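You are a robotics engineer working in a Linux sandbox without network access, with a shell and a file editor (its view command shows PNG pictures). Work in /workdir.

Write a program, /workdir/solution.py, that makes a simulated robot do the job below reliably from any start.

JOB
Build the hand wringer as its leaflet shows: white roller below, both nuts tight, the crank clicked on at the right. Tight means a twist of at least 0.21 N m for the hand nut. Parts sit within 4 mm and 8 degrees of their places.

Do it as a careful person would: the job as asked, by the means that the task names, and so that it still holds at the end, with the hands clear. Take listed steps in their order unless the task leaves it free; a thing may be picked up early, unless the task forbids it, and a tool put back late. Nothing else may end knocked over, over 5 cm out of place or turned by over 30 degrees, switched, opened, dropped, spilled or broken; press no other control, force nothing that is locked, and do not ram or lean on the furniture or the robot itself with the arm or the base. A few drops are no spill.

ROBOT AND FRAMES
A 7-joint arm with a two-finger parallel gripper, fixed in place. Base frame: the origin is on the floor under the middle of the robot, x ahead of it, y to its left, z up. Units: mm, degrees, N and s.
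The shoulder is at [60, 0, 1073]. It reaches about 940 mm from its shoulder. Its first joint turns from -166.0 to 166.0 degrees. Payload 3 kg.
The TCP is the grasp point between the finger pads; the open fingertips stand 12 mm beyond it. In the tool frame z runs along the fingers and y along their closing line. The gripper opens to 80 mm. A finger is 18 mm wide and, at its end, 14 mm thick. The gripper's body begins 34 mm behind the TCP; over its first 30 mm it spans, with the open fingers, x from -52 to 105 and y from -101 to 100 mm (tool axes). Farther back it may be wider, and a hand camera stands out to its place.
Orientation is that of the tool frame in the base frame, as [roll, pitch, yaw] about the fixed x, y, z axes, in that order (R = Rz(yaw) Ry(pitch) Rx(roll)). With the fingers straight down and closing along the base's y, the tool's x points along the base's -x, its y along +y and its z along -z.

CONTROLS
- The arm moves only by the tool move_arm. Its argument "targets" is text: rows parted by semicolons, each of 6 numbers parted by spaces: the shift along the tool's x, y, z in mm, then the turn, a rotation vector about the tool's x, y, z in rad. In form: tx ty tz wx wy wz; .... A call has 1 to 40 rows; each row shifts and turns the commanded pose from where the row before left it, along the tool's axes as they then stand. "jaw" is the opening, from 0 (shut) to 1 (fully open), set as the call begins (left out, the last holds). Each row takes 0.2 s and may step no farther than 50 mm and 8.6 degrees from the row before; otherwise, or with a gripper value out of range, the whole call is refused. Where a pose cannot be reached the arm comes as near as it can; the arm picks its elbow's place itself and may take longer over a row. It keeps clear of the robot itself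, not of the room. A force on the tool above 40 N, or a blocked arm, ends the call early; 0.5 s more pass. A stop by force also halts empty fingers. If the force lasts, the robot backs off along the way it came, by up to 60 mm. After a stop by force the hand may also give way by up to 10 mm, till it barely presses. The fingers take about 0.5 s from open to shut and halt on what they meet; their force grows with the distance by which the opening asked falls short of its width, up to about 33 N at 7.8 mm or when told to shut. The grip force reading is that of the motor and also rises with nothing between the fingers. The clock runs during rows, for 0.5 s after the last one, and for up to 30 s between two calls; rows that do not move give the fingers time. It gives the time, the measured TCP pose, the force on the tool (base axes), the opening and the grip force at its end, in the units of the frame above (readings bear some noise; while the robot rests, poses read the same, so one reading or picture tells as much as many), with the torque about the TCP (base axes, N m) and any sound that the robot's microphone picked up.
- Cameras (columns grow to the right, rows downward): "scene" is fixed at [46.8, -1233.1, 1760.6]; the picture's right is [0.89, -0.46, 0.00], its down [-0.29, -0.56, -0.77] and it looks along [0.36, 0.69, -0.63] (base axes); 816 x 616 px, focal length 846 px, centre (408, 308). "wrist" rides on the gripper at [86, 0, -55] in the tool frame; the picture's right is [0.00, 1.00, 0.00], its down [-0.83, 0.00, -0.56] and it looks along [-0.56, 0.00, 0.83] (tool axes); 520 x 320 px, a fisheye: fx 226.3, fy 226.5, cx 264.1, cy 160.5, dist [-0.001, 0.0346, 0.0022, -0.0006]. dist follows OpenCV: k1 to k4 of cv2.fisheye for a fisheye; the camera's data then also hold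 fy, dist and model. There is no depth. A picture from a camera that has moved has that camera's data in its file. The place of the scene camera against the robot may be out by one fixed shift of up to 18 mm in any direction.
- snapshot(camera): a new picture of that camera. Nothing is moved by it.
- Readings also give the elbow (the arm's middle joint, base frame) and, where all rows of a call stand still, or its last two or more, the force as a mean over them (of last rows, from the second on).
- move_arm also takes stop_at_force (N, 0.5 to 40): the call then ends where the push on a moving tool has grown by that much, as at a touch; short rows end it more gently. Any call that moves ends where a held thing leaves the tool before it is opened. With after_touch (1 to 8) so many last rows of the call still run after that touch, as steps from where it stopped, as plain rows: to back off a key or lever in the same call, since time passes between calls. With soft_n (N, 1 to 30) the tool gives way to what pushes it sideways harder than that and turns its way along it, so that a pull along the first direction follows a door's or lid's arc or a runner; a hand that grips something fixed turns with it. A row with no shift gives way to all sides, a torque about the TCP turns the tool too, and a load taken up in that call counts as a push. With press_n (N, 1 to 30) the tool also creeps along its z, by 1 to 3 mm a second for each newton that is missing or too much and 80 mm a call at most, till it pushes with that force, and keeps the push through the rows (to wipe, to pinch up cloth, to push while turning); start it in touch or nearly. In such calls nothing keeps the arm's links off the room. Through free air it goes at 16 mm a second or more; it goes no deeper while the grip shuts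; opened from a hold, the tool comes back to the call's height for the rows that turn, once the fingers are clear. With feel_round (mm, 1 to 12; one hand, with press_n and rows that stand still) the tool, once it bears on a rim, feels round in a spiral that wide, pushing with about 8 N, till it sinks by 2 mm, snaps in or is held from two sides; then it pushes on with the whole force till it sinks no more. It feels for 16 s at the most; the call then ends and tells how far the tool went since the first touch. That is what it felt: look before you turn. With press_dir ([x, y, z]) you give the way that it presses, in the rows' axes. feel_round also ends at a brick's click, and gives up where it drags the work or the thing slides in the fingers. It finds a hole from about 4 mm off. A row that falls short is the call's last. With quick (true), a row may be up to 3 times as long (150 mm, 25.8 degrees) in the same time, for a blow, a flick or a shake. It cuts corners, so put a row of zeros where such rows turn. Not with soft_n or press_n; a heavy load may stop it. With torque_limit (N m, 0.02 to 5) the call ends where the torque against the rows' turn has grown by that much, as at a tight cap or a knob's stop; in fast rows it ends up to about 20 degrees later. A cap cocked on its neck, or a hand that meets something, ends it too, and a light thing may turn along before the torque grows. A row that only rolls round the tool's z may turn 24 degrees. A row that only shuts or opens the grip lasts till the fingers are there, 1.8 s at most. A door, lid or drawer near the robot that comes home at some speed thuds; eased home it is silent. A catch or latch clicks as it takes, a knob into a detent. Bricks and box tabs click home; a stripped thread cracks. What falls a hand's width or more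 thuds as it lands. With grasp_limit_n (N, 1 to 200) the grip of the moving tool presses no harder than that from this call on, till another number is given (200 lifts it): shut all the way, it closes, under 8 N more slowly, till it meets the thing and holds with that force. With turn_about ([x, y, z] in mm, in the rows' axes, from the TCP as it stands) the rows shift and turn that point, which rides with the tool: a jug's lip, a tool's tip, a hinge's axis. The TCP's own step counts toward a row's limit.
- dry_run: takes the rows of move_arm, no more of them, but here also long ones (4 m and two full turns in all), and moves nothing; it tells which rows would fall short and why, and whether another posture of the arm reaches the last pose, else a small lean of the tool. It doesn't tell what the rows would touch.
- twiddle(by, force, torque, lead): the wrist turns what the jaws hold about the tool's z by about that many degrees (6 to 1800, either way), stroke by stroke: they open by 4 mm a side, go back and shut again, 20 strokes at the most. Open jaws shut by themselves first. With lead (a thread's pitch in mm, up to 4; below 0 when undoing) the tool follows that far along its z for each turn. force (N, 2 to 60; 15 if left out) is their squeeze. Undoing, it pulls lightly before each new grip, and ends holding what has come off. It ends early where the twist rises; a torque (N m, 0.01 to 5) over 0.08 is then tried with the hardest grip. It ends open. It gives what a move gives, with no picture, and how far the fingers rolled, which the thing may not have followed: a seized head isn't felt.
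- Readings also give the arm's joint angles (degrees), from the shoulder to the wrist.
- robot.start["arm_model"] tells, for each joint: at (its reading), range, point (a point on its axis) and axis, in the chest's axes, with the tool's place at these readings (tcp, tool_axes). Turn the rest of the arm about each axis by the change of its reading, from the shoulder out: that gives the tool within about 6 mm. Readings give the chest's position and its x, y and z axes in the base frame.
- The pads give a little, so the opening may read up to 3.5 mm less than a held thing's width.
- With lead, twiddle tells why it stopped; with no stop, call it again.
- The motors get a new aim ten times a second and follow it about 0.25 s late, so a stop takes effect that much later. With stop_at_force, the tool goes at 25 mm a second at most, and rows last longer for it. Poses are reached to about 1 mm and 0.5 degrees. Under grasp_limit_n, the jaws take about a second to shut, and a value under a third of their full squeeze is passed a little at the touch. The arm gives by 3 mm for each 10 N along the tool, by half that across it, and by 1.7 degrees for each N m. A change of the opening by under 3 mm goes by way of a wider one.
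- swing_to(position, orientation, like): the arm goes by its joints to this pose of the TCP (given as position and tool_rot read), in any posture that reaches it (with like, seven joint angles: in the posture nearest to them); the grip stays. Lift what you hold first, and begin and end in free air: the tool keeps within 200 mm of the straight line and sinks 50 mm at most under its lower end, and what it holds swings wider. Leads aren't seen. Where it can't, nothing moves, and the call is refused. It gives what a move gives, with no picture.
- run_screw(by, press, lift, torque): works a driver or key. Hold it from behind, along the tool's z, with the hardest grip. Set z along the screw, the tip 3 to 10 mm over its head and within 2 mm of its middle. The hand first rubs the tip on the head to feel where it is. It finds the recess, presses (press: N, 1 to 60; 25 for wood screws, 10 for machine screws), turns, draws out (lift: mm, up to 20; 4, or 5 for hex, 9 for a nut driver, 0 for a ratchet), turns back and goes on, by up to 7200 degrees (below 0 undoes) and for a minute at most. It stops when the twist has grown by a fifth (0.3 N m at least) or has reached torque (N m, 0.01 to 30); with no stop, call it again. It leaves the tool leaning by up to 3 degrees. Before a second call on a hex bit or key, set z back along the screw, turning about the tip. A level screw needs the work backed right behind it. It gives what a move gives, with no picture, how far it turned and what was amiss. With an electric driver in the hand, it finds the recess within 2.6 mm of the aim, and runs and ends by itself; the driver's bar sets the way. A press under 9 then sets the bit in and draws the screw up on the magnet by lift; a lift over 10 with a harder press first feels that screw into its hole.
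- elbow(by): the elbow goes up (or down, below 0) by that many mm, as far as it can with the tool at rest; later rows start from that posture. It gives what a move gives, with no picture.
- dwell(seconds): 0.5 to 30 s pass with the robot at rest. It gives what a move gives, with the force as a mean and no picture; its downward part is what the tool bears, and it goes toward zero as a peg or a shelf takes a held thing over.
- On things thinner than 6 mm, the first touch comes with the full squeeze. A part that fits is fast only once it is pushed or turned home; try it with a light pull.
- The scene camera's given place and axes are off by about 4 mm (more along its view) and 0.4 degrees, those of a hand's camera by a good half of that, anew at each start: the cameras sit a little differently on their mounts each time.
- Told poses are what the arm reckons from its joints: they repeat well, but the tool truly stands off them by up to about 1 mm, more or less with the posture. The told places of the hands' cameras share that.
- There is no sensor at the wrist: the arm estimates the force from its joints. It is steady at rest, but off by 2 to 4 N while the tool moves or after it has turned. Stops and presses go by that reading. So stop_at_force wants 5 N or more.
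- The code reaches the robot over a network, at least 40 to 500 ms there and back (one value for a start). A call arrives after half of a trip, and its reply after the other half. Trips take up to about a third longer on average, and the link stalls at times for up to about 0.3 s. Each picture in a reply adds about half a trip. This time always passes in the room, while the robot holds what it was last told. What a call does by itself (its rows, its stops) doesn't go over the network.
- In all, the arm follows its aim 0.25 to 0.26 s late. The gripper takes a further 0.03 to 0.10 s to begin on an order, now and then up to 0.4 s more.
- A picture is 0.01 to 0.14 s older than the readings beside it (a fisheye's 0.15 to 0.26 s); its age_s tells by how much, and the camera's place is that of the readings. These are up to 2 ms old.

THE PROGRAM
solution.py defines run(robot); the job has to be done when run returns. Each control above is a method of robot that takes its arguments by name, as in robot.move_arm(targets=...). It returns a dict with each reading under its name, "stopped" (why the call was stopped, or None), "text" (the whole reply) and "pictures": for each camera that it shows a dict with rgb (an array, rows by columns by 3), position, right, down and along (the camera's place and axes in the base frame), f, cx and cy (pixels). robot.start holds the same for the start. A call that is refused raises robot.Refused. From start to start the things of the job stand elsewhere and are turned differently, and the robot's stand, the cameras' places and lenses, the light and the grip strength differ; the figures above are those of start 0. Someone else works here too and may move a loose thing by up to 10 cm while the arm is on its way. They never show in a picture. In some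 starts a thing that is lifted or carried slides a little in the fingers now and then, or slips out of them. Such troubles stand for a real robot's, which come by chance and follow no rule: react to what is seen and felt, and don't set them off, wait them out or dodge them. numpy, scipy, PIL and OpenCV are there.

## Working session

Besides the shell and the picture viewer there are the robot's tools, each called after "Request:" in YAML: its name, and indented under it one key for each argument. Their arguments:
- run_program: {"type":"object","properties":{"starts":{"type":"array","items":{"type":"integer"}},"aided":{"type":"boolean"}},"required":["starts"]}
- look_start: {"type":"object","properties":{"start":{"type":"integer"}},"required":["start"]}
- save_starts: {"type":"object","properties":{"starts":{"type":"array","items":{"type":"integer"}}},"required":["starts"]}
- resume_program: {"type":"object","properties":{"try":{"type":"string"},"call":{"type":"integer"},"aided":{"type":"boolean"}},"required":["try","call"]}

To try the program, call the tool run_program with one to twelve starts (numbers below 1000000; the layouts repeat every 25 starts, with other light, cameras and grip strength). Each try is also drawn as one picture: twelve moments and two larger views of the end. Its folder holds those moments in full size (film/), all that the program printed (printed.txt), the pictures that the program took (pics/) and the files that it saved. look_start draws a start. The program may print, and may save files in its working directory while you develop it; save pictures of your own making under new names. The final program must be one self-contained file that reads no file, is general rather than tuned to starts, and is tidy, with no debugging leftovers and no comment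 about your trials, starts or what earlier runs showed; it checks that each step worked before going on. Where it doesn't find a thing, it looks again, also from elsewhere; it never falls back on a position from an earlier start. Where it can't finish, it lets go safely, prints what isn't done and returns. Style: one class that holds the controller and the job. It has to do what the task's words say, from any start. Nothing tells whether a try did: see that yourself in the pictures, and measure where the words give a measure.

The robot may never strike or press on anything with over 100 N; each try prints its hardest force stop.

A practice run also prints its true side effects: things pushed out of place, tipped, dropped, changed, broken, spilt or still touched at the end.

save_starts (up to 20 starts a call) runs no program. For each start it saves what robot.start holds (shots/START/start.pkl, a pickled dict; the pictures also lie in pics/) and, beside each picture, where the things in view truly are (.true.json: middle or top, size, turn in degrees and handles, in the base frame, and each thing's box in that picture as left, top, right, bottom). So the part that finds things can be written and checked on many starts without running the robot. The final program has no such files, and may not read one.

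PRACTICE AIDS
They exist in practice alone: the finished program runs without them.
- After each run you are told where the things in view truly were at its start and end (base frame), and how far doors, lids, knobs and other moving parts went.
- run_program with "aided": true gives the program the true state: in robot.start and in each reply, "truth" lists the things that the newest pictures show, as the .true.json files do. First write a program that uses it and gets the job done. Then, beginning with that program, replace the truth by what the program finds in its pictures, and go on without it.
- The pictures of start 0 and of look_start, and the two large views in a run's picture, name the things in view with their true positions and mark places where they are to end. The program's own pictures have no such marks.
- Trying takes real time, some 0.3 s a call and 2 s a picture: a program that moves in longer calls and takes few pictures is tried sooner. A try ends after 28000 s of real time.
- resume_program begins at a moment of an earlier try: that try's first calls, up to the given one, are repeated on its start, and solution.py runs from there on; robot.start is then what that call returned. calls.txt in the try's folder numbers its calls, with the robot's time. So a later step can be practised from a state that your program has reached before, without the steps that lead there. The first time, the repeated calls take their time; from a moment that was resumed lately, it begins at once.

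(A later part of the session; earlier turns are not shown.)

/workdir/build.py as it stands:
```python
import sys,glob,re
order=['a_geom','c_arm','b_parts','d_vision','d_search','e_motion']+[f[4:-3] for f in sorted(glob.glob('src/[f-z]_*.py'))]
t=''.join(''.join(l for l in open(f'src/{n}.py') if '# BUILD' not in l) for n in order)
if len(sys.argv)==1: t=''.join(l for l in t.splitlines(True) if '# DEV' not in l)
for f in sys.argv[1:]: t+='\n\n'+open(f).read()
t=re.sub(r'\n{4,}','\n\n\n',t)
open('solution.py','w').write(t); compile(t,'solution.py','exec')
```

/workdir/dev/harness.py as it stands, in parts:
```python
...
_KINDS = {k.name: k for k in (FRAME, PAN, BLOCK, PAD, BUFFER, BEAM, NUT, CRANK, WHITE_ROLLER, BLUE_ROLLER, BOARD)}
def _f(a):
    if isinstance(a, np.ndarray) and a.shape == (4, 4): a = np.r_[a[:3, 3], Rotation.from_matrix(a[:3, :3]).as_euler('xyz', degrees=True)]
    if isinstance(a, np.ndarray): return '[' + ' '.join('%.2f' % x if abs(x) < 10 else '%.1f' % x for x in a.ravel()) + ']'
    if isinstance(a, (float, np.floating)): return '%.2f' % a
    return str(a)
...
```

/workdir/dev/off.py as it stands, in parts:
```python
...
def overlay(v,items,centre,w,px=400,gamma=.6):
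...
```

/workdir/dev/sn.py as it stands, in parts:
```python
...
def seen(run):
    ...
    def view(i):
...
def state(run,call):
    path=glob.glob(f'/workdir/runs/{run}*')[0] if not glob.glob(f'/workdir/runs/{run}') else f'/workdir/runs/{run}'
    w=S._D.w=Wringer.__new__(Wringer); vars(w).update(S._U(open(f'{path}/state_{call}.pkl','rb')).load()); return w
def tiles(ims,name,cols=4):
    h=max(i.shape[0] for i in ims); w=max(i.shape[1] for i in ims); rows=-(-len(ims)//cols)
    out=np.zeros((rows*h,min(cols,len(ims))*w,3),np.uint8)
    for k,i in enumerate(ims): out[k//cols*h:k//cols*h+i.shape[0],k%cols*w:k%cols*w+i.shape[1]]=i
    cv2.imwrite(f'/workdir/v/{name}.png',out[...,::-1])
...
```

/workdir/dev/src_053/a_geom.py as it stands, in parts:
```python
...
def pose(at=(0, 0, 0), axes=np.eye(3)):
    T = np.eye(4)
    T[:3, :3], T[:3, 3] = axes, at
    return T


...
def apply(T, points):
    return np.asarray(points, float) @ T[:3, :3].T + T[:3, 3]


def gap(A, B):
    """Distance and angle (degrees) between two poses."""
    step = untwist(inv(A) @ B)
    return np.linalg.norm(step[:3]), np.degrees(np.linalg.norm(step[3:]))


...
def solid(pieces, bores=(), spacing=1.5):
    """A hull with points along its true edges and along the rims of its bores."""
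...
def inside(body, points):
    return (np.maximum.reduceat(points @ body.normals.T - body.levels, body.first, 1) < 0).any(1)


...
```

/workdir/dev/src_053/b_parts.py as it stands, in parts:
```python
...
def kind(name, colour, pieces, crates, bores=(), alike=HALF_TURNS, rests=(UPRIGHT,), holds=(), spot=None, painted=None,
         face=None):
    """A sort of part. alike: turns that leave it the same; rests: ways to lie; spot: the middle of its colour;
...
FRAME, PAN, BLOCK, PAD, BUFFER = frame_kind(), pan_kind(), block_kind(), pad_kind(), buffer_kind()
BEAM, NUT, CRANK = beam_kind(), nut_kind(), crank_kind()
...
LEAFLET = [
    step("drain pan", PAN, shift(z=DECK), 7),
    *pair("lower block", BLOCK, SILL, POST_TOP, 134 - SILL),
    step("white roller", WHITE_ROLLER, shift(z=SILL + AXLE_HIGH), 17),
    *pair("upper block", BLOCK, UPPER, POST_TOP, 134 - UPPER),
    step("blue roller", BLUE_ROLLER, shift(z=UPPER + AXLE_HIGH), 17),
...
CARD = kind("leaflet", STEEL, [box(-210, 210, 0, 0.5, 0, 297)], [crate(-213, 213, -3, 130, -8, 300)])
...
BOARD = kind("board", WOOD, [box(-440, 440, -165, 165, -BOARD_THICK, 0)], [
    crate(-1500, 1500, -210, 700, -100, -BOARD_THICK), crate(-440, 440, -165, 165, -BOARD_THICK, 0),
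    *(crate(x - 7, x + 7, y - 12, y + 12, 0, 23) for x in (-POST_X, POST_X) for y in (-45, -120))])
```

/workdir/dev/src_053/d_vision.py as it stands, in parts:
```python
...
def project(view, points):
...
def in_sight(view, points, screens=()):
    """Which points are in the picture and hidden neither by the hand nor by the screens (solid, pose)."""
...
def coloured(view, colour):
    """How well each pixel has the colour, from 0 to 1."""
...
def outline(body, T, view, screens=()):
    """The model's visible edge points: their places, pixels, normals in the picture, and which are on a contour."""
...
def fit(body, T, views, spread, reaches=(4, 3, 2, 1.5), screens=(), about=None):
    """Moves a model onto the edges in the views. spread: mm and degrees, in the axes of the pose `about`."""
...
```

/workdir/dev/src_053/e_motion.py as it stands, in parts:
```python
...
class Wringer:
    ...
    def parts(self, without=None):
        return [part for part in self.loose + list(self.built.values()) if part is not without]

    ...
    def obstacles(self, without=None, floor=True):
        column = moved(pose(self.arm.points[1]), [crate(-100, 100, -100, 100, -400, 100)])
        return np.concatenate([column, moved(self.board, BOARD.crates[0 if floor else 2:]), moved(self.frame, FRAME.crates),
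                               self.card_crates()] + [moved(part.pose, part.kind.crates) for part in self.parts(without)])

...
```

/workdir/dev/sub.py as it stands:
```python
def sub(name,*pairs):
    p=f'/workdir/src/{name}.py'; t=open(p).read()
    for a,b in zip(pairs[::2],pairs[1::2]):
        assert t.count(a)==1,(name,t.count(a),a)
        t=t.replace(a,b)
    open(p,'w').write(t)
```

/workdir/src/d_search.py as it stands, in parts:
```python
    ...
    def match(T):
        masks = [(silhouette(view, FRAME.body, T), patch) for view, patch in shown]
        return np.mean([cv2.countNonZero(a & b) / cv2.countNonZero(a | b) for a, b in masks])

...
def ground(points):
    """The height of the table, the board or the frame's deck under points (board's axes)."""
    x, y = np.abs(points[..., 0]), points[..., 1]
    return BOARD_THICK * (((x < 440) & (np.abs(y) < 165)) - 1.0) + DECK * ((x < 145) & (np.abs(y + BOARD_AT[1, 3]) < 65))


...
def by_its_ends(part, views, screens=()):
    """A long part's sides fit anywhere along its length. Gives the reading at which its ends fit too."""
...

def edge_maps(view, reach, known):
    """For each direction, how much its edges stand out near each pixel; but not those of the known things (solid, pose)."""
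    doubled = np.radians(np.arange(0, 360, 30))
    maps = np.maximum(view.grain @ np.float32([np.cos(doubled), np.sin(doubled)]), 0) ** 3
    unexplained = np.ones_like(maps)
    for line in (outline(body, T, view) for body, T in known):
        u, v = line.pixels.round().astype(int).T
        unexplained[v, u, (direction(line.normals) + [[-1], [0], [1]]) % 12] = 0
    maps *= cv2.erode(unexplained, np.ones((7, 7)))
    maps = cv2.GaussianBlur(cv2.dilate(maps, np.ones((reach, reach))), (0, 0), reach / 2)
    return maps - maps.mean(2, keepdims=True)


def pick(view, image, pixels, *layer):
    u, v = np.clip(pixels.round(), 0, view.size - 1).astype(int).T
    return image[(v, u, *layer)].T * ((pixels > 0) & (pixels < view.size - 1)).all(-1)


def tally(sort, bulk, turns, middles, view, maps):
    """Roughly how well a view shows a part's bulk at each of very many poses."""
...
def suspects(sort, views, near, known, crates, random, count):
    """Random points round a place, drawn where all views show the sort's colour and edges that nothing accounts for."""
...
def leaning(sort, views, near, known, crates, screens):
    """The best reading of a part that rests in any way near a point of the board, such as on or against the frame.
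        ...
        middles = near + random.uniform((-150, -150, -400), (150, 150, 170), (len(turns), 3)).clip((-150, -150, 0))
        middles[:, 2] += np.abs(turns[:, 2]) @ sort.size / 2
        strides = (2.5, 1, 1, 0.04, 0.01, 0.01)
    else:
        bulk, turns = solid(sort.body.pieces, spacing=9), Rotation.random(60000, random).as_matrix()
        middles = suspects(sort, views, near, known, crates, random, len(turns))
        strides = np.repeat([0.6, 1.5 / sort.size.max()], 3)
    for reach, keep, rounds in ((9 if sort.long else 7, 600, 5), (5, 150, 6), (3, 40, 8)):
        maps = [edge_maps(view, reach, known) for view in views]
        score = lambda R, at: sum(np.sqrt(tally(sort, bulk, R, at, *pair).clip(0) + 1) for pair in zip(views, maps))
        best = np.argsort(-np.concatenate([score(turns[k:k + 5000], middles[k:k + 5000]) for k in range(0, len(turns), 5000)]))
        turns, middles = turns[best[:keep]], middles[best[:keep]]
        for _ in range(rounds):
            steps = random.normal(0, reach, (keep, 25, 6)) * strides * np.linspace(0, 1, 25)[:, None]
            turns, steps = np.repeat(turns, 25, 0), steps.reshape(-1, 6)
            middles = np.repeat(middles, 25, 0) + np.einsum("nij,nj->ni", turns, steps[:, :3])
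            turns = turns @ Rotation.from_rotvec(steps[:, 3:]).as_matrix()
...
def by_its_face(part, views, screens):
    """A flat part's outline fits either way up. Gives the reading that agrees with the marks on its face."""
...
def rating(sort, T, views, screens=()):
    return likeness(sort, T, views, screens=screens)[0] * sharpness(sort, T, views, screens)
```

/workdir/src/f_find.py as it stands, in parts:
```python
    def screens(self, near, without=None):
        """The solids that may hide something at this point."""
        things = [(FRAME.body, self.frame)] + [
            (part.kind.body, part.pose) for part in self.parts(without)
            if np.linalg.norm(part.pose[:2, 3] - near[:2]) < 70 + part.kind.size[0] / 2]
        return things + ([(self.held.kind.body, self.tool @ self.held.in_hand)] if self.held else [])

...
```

```bash
cd /workdir/dev; cat > ask.py <<'E'
from sn import *
import time,re
from multiprocessing import Pool
def known_of(w):
    known = [(FRAME.body, w.frame), (BOARD.body, w.board), (CARD.body, w.card)][:2 + (w.card is not None)]
    return known+[(p.kind.body, p.pose) for p in w.parts()]
def cases(run):
    L=open(f'/workdir/runs/{run}/log.txt').read().split('\n'); out=[]
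    for i,l in enumerate(L):
        if l.startswith('DROP'):
            name=re.match(r'DROP ([a-z ]+) \[',l).group(1); sort=next(s.kind for s in LEAFLET if s.name==name)
            m=[x for x in L[i:i+6] if 'MARK dropped' in x]
            if m: out.append((int(m[0].split()[4]),sort.name,any('TROUBLE TEST' in x for x in L[i:i+6])))
    return out
def job(run):
    try: D=seen(run)
    except Exception as e: return []
    res=[]
    for call,name,far in cases(run):
        if not far: continue
        sort=S._KINDS[name]; w=state(run,call); w.held=None
        idx=[i for i,p in enumerate(D.pics) if p['call']>call][:2]
        if len(idx)<2: continue
        views=[D.view(i) for i in idx]
        near=np.r_[w.hints[name][-1][0][:2],w.board[2,3]]
        if not all(in_sight(v,near[None])[0] for v in views): continue
        ref=[T for what,k,T,ix in D.seen if k==name and what in('found',) and min(ix or [-1])>=idx[0] and max(ix)<=idx[1]]
        t=time.time(); r=leaning(sort,views,near,known_of(w),w.obstacles(),w.screens(near))
        e=min((gap(r.pose@s@pose(sort.middle),ref[0]@pose(sort.middle)) for s in sort.alike),key=lambda g:g[1]) if ref else (-1,-1)
        print(run,call,name,'%.0fs'%(time.time()-t),S._f(inv(w.frame)@r.pose),'%.2f'%r.score,'ref %.2f'%(rating(sort,ref[0],views,w.screens(near)) if ref else -1),'err %.0f %.0f'%e,flush=True)
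        res.append([overlay(v,[(sort.body,r.pose)],apply(r.pose,sort.middle),sort.size.max()*1.25+55,150) for v in views])
    return res
if __name__=='__main__':
    S.LOG=lambda *a:None
    runs=[p.split('/')[-1] for p in sorted(glob.glob('/workdir/runs/035_*')+glob.glob('/workdir/runs/054_*'))]
    with Pool(2) as p: R=p.map(job,runs,1)
    tiles([im for r in R for pair in r for im in pair],'sn',10)
E
export OMP_NUM_THREADS=1 OPENBLAS_NUM_THREADS=1; time python ask.py | sort
```

```text
035_start402 110 bearing block 18s [-82.2 -98.1 38.5 -95.0 -20.2 -89.3] 0.30 ref 0.35 err 226 88
035_start402 214 bearing block 14s [-406.7 -82.2 -1.56 -0.13 -0.31 114.3] 0.46 ref 0.38 err 1 0
035_start402 268 bearing block 13s [-358.8 1.50 -0.70 -0.13 -0.05 -90.3] 0.39 ref 0.39 err 0 0
035_start402 329 pressure pad 12s [-301.6 -113.7 -1.46 6.39 0.37 -123.7] 0.34 ref 0.27 err 2 7
035_start402 424 buffer 8s [-212.2 -32.2 15.6 176.8 12.8 52.0] 0.43 ref 0.37 err 6 15
035_start402 478 buffer 9s [-300.4 -183.8 18.9 179.6 -1.04 64.9] 0.57 ref 0.53 err 1 5
035_start402 537 top beam 10s [413.6 -85.8 -1.12 -1.18 0.03 95.7] 0.40 ref 0.39 err 0 1
035_start402 586 hand nut 9s [-123.9 128.5 -4.73 -5.60 8.18 -75.2] 0.28 ref 0.25 err 8 10
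035_start404 125 bearing block 14s [6.69 130.4 32.5 -63.0 6.03 131.3] 0.17 ref -1.00 err -1 -1
035_start404 76 bearing block 15s [-173.7 -113.6 -0.48 -0.07 0.40 87.4] 0.43 ref 0.42 err 1 0
035_start405 57 drain pan 8s [-48.3 -22.0 56.7 90.5 -9.37 -94.2] 0.41 ref -1.00 err -1 -1
035_start410 118 bearing block 14s [-276.0 -174.3 -0.97 -0.08 -0.23 71.5] 0.44 ref 0.41 err 1 0
035_start410 181 bearing block 15s [-217.2 118.7 -12.2 0.13 0.23 -20.6] 0.46 ref 0.44 err 0 0
035_start410 255 bearing block 15s [-189.0 -15.0 -16.7 -4.89 -30.2 -36.6] 0.14 ref 0.43 err 20 31
035_start410 307 bearing block 18s [50.2 72.7 46.5 174.4 51.3 -95.8] 0.21 ref 0.34 err 30 163
035_start410 60 drain pan 10s [-302.1 30.0 -4.51 -6.40 0.50 179.8] 0.53 ref 0.25 err 9 6
035_start415 52 drain pan 10s [-129.2 121.1 15.4 148.4 0.60 4.75] 0.35 ref -1.00 err -1 -1
035_start418 105 bearing block 12s [-390.7 -158.9 37.6 -116.2 52.3 -55.8] 0.05 ref 0.44 err 166 109
035_start418 154 white roller 8s [0.35 -129.8 19.6 -0.01 -0.36 0.08] 0.45 ref 0.44 err 1 0
035_start418 200 bearing block 13s [-210.3 -40.4 -0.81 0.38 0.13 29.7] 0.45 ref 0.43 err 1 0
035_start418 294 blue roller 8s [48.5 -100.9 65.4 0.01 26.5 -118.8] 0.51 ref 0.23 err 66 66
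035_start420 236 bearing block 13s [-231.6 -68.0 -1.19 0.09 -0.13 152.8] 0.47 ref 0.46 err 1 0
035_start420 284 bearing block 11s [-398.6 -36.6 11.5 82.9 81.4 -141.9] 0.49 ref 0.46 err 1 9
035_start420 360 blue roller 8s [-48.6 -102.9 66.1 -0.01 -26.5 118.6] 0.52 ref 0.21 err 35 27
035_start420 53 drain pan 7s [-154.3 140.6 11.2 -164.1 -2.80 171.9] 0.40 ref 0.27 err 3 152
035_start423 154 bearing block 11s [-404.7 -81.2 -1.40 0.13 0.03 61.7] 0.43 ref 0.41 err 2 0
035_start423 237 bearing block 11s [-335.9 67.0 -1.21 16.8 0.61 -77.3] 0.36 ref 0.37 err 7 17
035_start423 285 bearing block 12s [-368.5 -88.3 -1.32 0.27 0.19 -69.4] 0.36 ref 0.27 err 2 0
035_start423 328 blue roller 8s [54.0 -93.0 68.5 0.02 -27.9 63.8] 0.50 ref 0.21 err 38 28
035_start423 74 bearing block 10s [-171.0 -37.4 -1.13 0.28 0.30 -173.1] 0.39 ref 0.32 err 1 0
054_start502 150 bearing block 12s [-303.3 -118.0 -0.77 0.04 0.04 178.8] 0.44 ref 0.43 err 1 0
054_start502 293 pressure pad 10s [-359.3 -48.4 10.2 -139.0 15.1 59.2] 0.28 ref 0.42 err 13 140
054_start502 367 buffer 7s [-256.2 -146.2 -0.63 -0.04 0.02 -144.8] 0.60 ref 0.58 err 1 5
054_start502 451 hand nut 7s [-319.8 -2.85 3.80 0.96 -1.87 60.8] 0.48 ref 0.41 err 4 3
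054_start502 653 crank 14s [321.0 -150.4 0.89 0.15 -0.30 -100.1] 0.49 ref 0.47 err 1 0
054_start504 113 bearing block 13s [-168.0 -99.3 -0.80 -0.07 0.15 -149.7] 0.46 ref 0.44 err 1 0
054_start504 174 bearing block 13s [-16.6 -105.0 21.3 -102.7 -22.1 -89.4] 0.19 ref 0.43 err 164 111
054_start504 222 white roller 8s [-0.35 -129.7 19.0 0.01 -0.77 -0.02] 0.49 ref 0.47 err 0 1
054_start504 300 bearing block 13s [-414.4 -175.0 11.9 -118.9 89.5 124.1] 0.47 ref 0.47 err 1 0
054_start504 374 blue roller 9s [7.83 -114.6 19.0 -0.01 -0.44 180.0] 0.48 ref 0.48 err 1 0
054_start504 455 pressure pad 11s [-199.1 -11.8 12.6 -179.8 -0.28 152.3] 0.47 ref 0.40 err 13 180
054_start504 505 pressure pad 11s [-334.7 -85.6 -0.30 6.02 -0.56 -107.1] 0.39 ref 0.25 err 1 6
054_start504 58 drain pan 9s [-274.8 104.0 -4.07 -1.09 6.32 76.1] 0.40 ref 0.41 err 2 1
054_start504 624 buffer 8s [-308.7 -52.6 8.04 87.6 -77.1 -148.3] 0.56 ref 0.49 err 3 2
054_start504 678 top beam 9s [194.8 -92.9 20.4 1.97 -1.84 -129.5] 0.33 ref 0.33 err 0 0
054_start505 235 hand nut 8s [195.5 -0.07 -0.29 -0.72 0.92 66.5] 0.36 ref 0.32 err 1 6
054_start505 256 white roller 8s [0.47 -112.2 16.6 0.02 -0.45 -1.00] 0.56 ref 0.57 err 1 0
054_start505 470 pressure pad 11s [125.0 -91.3 0.27 0.39 0.70 0.23] 0.37 ref 0.35 err 0 1
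054_start505 557 buffer 8s [-254.8 109.6 -12.6 -0.13 -0.01 139.3] 0.52 ref 0.47 err 1 5
054_start505 61 drain pan 10s [-134.4 -104.2 64.3 0.30 42.6 -97.3] 0.35 ref 0.35 err 0 0
054_start505 695 top beam 10s [389.0 -131.7 1.29 -2.83 -0.88 -155.2] 0.34 ref 0.30 err 2 3
054_start505 992 crank 14s [252.6 -112.8 -0.66 0.40 0.94 -173.9] 0.42 ref 0.43 err 1 1
054_start510 204 bearing block 14s [-233.8 -154.9 21.3 97.3 -3.65 52.1] 0.46 ref 0.22 err 3 83
054_start510 323 pressure pad 10s [-236.1 -68.1 -3.31 -18.8 4.61 42.2] 0.25 ref 0.41 err 5 19
054_start510 374 pressure pad 10s [101.3 -86.1 14.5 -172.9 2.07 -178.1] 0.39 ref 0.30 err 11 173
054_start510 454 buffer 7s [-331.8 -163.5 0.25 0.45 0.08 82.0] 0.61 ref 0.60 err 0 7
054_start510 501 top beam 9s [145.6 -89.5 11.8 -25.0 0.70 171.2] 0.48 ref 0.48 err 0 0
054_start510 662 hand nut 9s [273.8 -104.8 6.92 17.5 37.2 -97.4] 0.47 ref 0.27 err 242 102
054_start510 80 bearing block 13s [-134.9 -259.0 2.90 86.8 -21.3 51.4] 0.26 ref 0.29 err 8 22
054_start515 50 drain pan 8s [-288.4 17.9 -2.80 0.31 1.35 0.56] 0.45 ref 0.48 err 3 1
054_start518 189 bearing block 12s [76.3 -65.2 13.3 -173.6 85.8 97.6] 0.56 ref 0.50 err 1 4
054_start518 55 drain pan 8s [-164.8 -83.2 16.9 -105.7 0.35 -176.8] 0.54 ref 0.54 err 0 0
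054_start520 55 drain pan 8s [0.37 -67.3 -6.40 -37.5 0.73 179.8] 0.32 ref 0.44 err 12 158
054_start523 351 bearing block 13s [-373.5 -124.8 11.0 25.1 -89.4 -57.0] 0.40 ref 0.38 err 1 1
054_start523 52 drain pan 7s [-9.70 -94.2 7.52 105.4 2.12 0.68] 0.61 ref 0.61 err 1 0
054_start523 529 pressure pad 11s [-217.3 113.2 -0.87 64.6 -89.4 43.5] 0.40 ref 0.40 err 1 1
054_start523 701 top beam 10s [430.5 -133.2 -2.24 1.49 -0.08 106.6] 0.50 ref 0.50 err 0 0
054_start523 985 crank 15s [182.6 119.1 20.0 32.6 18.4 15.1] 0.18 ref -1.00 err -1 -1
real	6m45.212s
user	11m7.779s
sys	0m22.845s
```

View /workdir/v/sn.png

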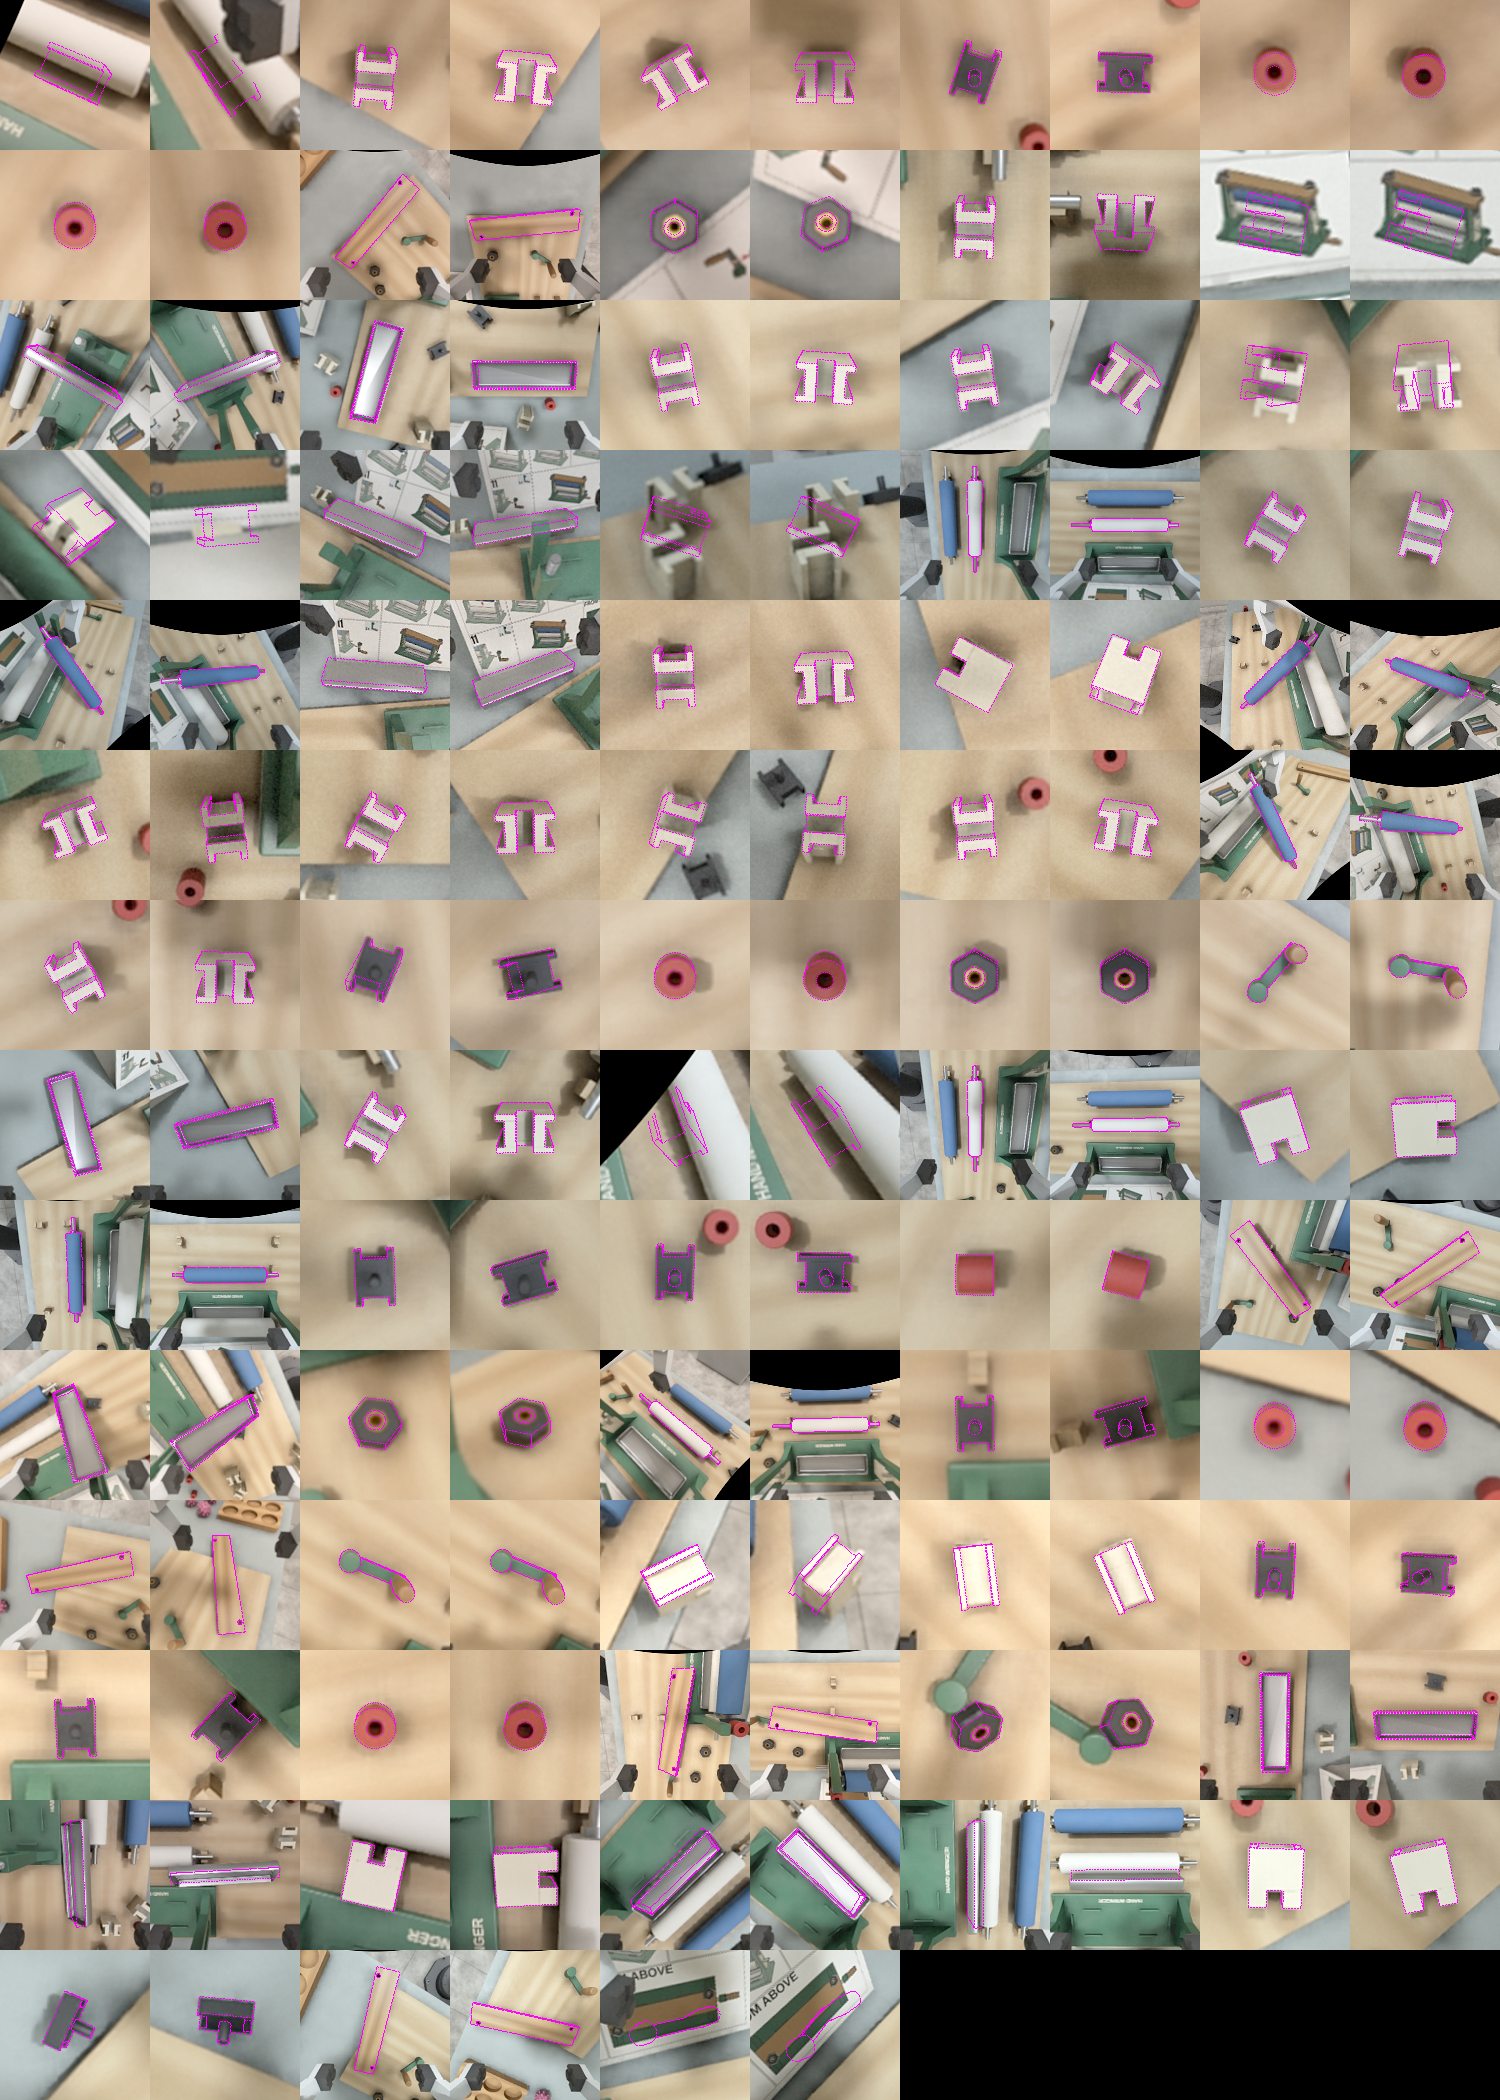

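```bash
cd /workdir; python - <<'E'
import sys; sys.path.insert(0,'/workdir/dev')
from sub import sub
sub('d_search','''    for box_ in crates:
        odds *= (np.abs((points - box_[:, 3]) @ box_[:, :3]) > box_[:, 4] + 5).any(1)
''','''    for body, T in known:
        local = apply(inv(T), points)
        if body is CARD.body:
            odds *= (np.abs(local[:, 0]) > 210) | (local[:, 1] < -30)
        else:
            close = ((local > body.corners.min(0)) & (local < body.corners.max(0))).all(1)
            odds[close] *= ~inside(body, local[close])
''','def suspects(sort, views, near, known, crates, random, count):','def suspects(sort, views, near, known, random, count):',
'def leaning(sort, views, near, known, crates, screens):','def leaning(sort, views, near, known, screens):',
'suspects(sort, views, near, known, crates, random, len(turns))','suspects(sort, views, near, known, random, len(turns))',
'''        readings.append(Record(kind=sort, pose=T, score=rating(sort, T, views, screens), tipped=True))
    return by_its_face(by_its_ends(max(''','''        corners = apply(inv(board) @ T, sort.body.corners)
        sunk = max(0, (ground(corners) - corners[:, 2]).max() - 6)
        readings.append(Record(kind=sort, pose=T, score=rating(sort, T, views, screens) / (1 + sunk / 10), tipped=True))
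    return by_its_face(by_its_ends(max(''','def leaning(sort, views, near, known, screens):','def leaning(sort, board, views, near, known, screens):')
sub('f_find','leaning(sort, views, near[0], known, self.obstacles(), self.screens(near[0]))','leaning(sort, self.board, views, near[0], known, self.screens(near[0]))')
E
python build.py dev/harness.py; cd dev; sed -i 's/leaning(sort,views,near,known_of(w),w.obstacles(),/leaning(sort,w.board,views,near,known_of(w),/' ask.py; cat > ask2.py <<'E'
from ask import *
ims=[]
for run,call,sort,pics in (('054_start523',985,CRANK,(169,170)),('054_start523',985,CRANK,(169,172)),('054_start515',107,BLOCK,(25,26)),('054_start518',293,BLOCK,(58,59,60))):
    D=seen(run); w=state(run,call); views=[D.view(i) for i in pics]; w.held=None
    near=np.r_[w.hints[sort.name][-1][0][:2],w.board[2,3]]
    t=time.time(); r=leaning(sort,w.board,views,near,known_of(w),w.screens(near))
    p=apply(inv(w.frame),suspects(sort,views,near,known_of(w),np.random.default_rng(0),2000))
    from collections import Counter
    print(Counter(map(tuple,(p/30).round().astype(int).tolist())).most_common(8))
    print(run,'%.1fs'%(time.time()-t),S._f(inv(w.frame)@r.pose),r.score)
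    for v in views[:2]: ims.append(overlay(v,[(sort.body,r.pose)],apply(r.pose,sort.middle),sort.size.max()*1.25+55,300))
tiles(ims,'sn',4)
E
export OMP_NUM_THREADS=1 OPENBLAS_NUM_THREADS=1; python ask2.py
```

```text
[((5, 1, 1), 388), ((5, 1, 2), 191), ((6, 0, 1), 142), ((4, 2, 1), 135), ((5, 2, 1), 105), ((4, 1, 1), 100), ((7, 3, 3), 91), ((6, 0, 0), 83)]
054_start523 17.1s [177.4 119.6 19.2 28.7 10.8 9.30] 0.21485282705035455
[((5, 0, 1), 462), ((6, 0, 1), 286), ((5, 1, 1), 188), ((6, 0, 0), 136), ((5, 1, 2), 128), ((5, 0, 2), 122), ((5, 0, 0), 110), ((5, -1, 1), 56)]
054_start523 15.9s [151.6 1.82 49.0 93.9 45.2 -6.64] 0.4536743658100189
[((-2, -4, 1), 159), ((-2, -4, 0), 151), ((-1, -4, 0), 110), ((-2, -3, 1), 97), ((-3, -4, 0), 91), ((-1, -4, 1), 85), ((-3, -4, 1), 81), ((-2, -3, 2), 78)]
054_start515 12.8s [-76.5 -106.2 25.0 117.9 14.7 89.2] 0.14001682633453646
[((-4, 0, 6), 580), ((-4, 0, 5), 354), ((-2, 1, 3), 175), ((-4, 1, 6), 142), ((-2, 1, 4), 90), ((-4, 0, 4), 60), ((-1, 1, 3), 43), ((-3, 1, 2), 40)]
054_start518 21.6s [-125.1 -3.08 149.5 -23.9 -0.73 0.07] 0.47317913879752227
```

View /workdir/v/sn.png

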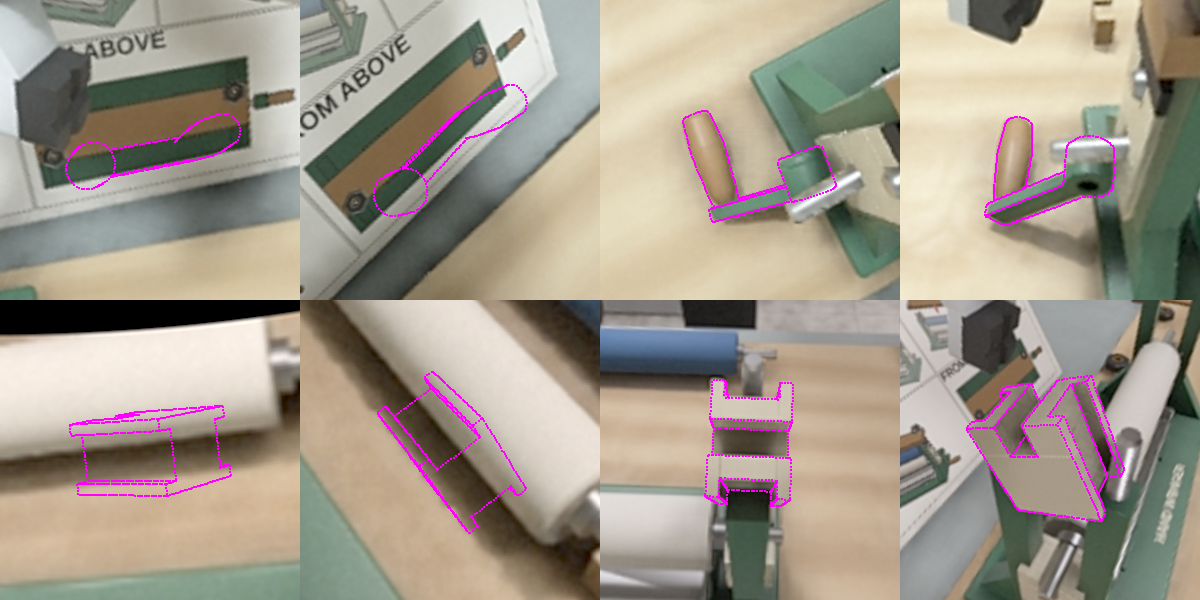

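```bash
cd /workdir; python - <<'E'
import sys; sys.path.insert(0,'/workdir/dev')
from sub import sub
s=open('src/d_search.py').read()
a=s.index('def suspects('); b=s.index('def leaning(')
s=s[:a]+'''def suspects(sort, views, near, known, random, count):
    """Random points round a place, drawn where the views show the sort's colour and corners that nothing accounts for."""
    points, signs = near + random.uniform((-170, -170, 0), (170, 170, 200), (400000, 3)), []
    for view in views:
        edges, colour = (cv2.GaussianBlur(image, (0, 0), 8)
                         for image in (edge_maps(sort, view, 3, known).clip(0), coloured(view, sort.colour)))
        corners = np.sqrt((edges[..., :6] * edges[..., 6:]).sum(2))
        signs.append(pick(view, corners * (0.1 + colour), project(view, points)) + 1e-4)
    odds = np.sort(signs, 0)[-2:].prod(0) ** 3 / (40 + points[:, 2] - near[2])
    for body, T in known:
        local = apply(inv(T), points)
        close = ((local > body.corners.min(0)) & (local < body.corners.max(0))).all(1)
        odds[close] *= ~inside(body, local[close])
    return random.choice(points, count, p=odds / odds.sum()) + random.normal(0, 2, (count, 3))


'''+s[b:]
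open('src/d_search.py','w').write(s)
sub('d_search','''def edge_maps(view, reach, known):
    """For each direction, how much its edges stand out near each pixel; but not those of the known things (solid, pose)."""''','''def edge_maps(sort, view, reach, known):
    """For each direction, how much its edges stand out near each pixel; but not those of the known things (solid, pose)
    nor, for a small part, the leaflet's drawings."""''',
'''    for line in (outline(body, T, view) for body, T in known):
''','''    for body, T in known:
        if body is CARD.body and not sort.long:
            rim = apply(T, CARD.sketch.points)
            cv2.fillConvexPoly(blank, cv2.convexHull(project(view, rim).astype(np.int32)), 0)
        line = outline(body, T, view)
''','''    unexplained = np.ones_like(maps)
''','''    unexplained, blank = np.ones_like(maps), np.ones(maps.shape[:2], np.float32)
''','maps *= cv2.erode(unexplained, np.ones((7, 7)))','maps *= cv2.erode(unexplained * blank[..., None], np.ones((7, 7)))',
'maps = [edge_maps(view, reach, known) for view in views]','maps = [edge_maps(sort, view, reach, known) for view in views]')
E
python build.py dev/harness.py; cd dev; export OMP_NUM_THREADS=1 OPENBLAS_NUM_THREADS=1; sed -i 's/(169,172)/(169,170,171)/' ask2.py; python ask2.py
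```

```text
[((5, 1, 1), 364), ((6, 0, 1), 277), ((5, 1, 2), 272), ((6, 0, 0), 209), ((5, 0, 1), 186), ((5, 0, 0), 126), ((4, 2, 1), 104), ((5, 0, 2), 70)]
054_start523 12.1s [175.0 -12.4 51.7 -161.1 40.5 -80.9] 0.023394183652361858
[((6, 0, 0), 211), ((6, 0, 1), 190), ((3, -1, 1), 188), ((5, 1, 1), 187), ((5, 0, 1), 143), ((5, 1, 2), 121), ((5, -1, 2), 107), ((4, -1, 1), 80)]
054_start523 16.9s [151.6 2.06 48.3 94.1 45.4 -6.79] 0.3834385039978824
[((-4, 0, 5), 360), ((-4, 1, 1), 303), ((-4, 1, 2), 239), ((-3, 1, 1), 173), ((-4, -1, 6), 110), ((-4, 0, 6), 77), ((-4, 0, 4), 59), ((-4, 2, 1), 51)]
054_start515 11.0s [-103.9 -108.5 20.5 112.5 14.9 92.3] 0.11515180726536065
[((0, 3, 1), 187), ((-4, 0, 5), 169), ((0, 2, 1), 138), ((-2, 1, 1), 111), ((-3, 1, 1), 105), ((0, 3, 0), 91), ((-1, 2, 2), 80), ((1, 3, 0), 77)]
054_start518 15.0s [-29.3 49.2 73.8 -178.2 15.2 142.1] 0.07889881677599453
```

```bash
cd /workdir/dev; cat > ask3.py <<'E'
from ask import *
def E(v): return pose(v[:3],Rotation.from_euler('xyz',v[3:],degrees=True).as_matrix())
ims=[]
for run,call,sort,pics,tr in (('054_start523',985,CRANK,(169,170),[151.6,2.06,48.3,94.1,45.4,-6.79]),('054_start518',293,BLOCK,(58,59),[-125.1,-3.08,149.5,-23.9,-0.73,0.07]),('054_start515',107,BLOCK,(25,26),[-122,0,157,0,-20,0])):
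    D=seen(run); w=state(run,call); views=[D.view(i) for i in pics]; w.held=None
    near=np.r_[w.hints[sort.name][-1][0][:2],w.board[2,3]]
    r=leaning(sort,w.board,views,near,known_of(w),w.screens(near))
    bulk=solid(sort.body.pieces,spacing=9)
    for T in (r.pose,fit(sort.body,w.frame@E(tr),views,(6,6,6,9,9,9),(9,6,4,3,2))):
        print(S._f(inv(w.frame)@T),'%.2f'%rating(sort,T,views,w.screens(near)),[[round(tally(sort,bulk,T[None,:3,:3],apply(T,sort.middle)[None],v,edge_maps(sort,v,reach,known_of(w)))[0],2) for v in views] for reach in (7,5,3)])
    for v in views: ims.append(np.repeat((edge_maps(sort,v,3,known_of(w)).max(2)*300).clip(0,255).astype(np.uint8)[...,None],3,2)); ims[-1][...,0]=coloured(v,sort.colour)*255
tiles(ims,'sn',2)
E
export OMP_NUM_THREADS=1 OPENBLAS_NUM_THREADS=1; python ask3.py | sed 's/np.float64//g'
```

```text
[175.0 -12.4 51.7 -161.1 40.5 -80.9] 0.08 [[(2.55), (1.55)], [(2.54), (1.63)], [(2.44), (1.64)]]
[151.5 1.99 48.1 94.0 45.2 -6.76] 0.38 [[(4.94), (1.24)], [(5.65), (1.44)], [(6.4), (1.69)]]
[-124.9 -3.04 149.5 -23.9 -0.84 0.23] 0.46 [[(1.3), (4.08)], [(1.22), (4.3)], [(1.38), (4.43)]]
[-125.0 -3.05 149.5 -23.9 -0.80 0.19] 0.46 [[(1.3), (4.08)], [(1.22), (4.3)], [(1.38), (4.43)]]
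[-103.9 -108.5 20.5 112.5 14.9 92.3] 0.21 [[(5.26), (5.53)], [(5.13), (5.74)], [(4.79), (5.83)]]
[-122.6 -0.51 157.5 -0.65 -19.6 2.23] 0.04 [[(0.09), (-0.05)], [(0.09), (0.07)], [(0.15), (0.15)]]
```

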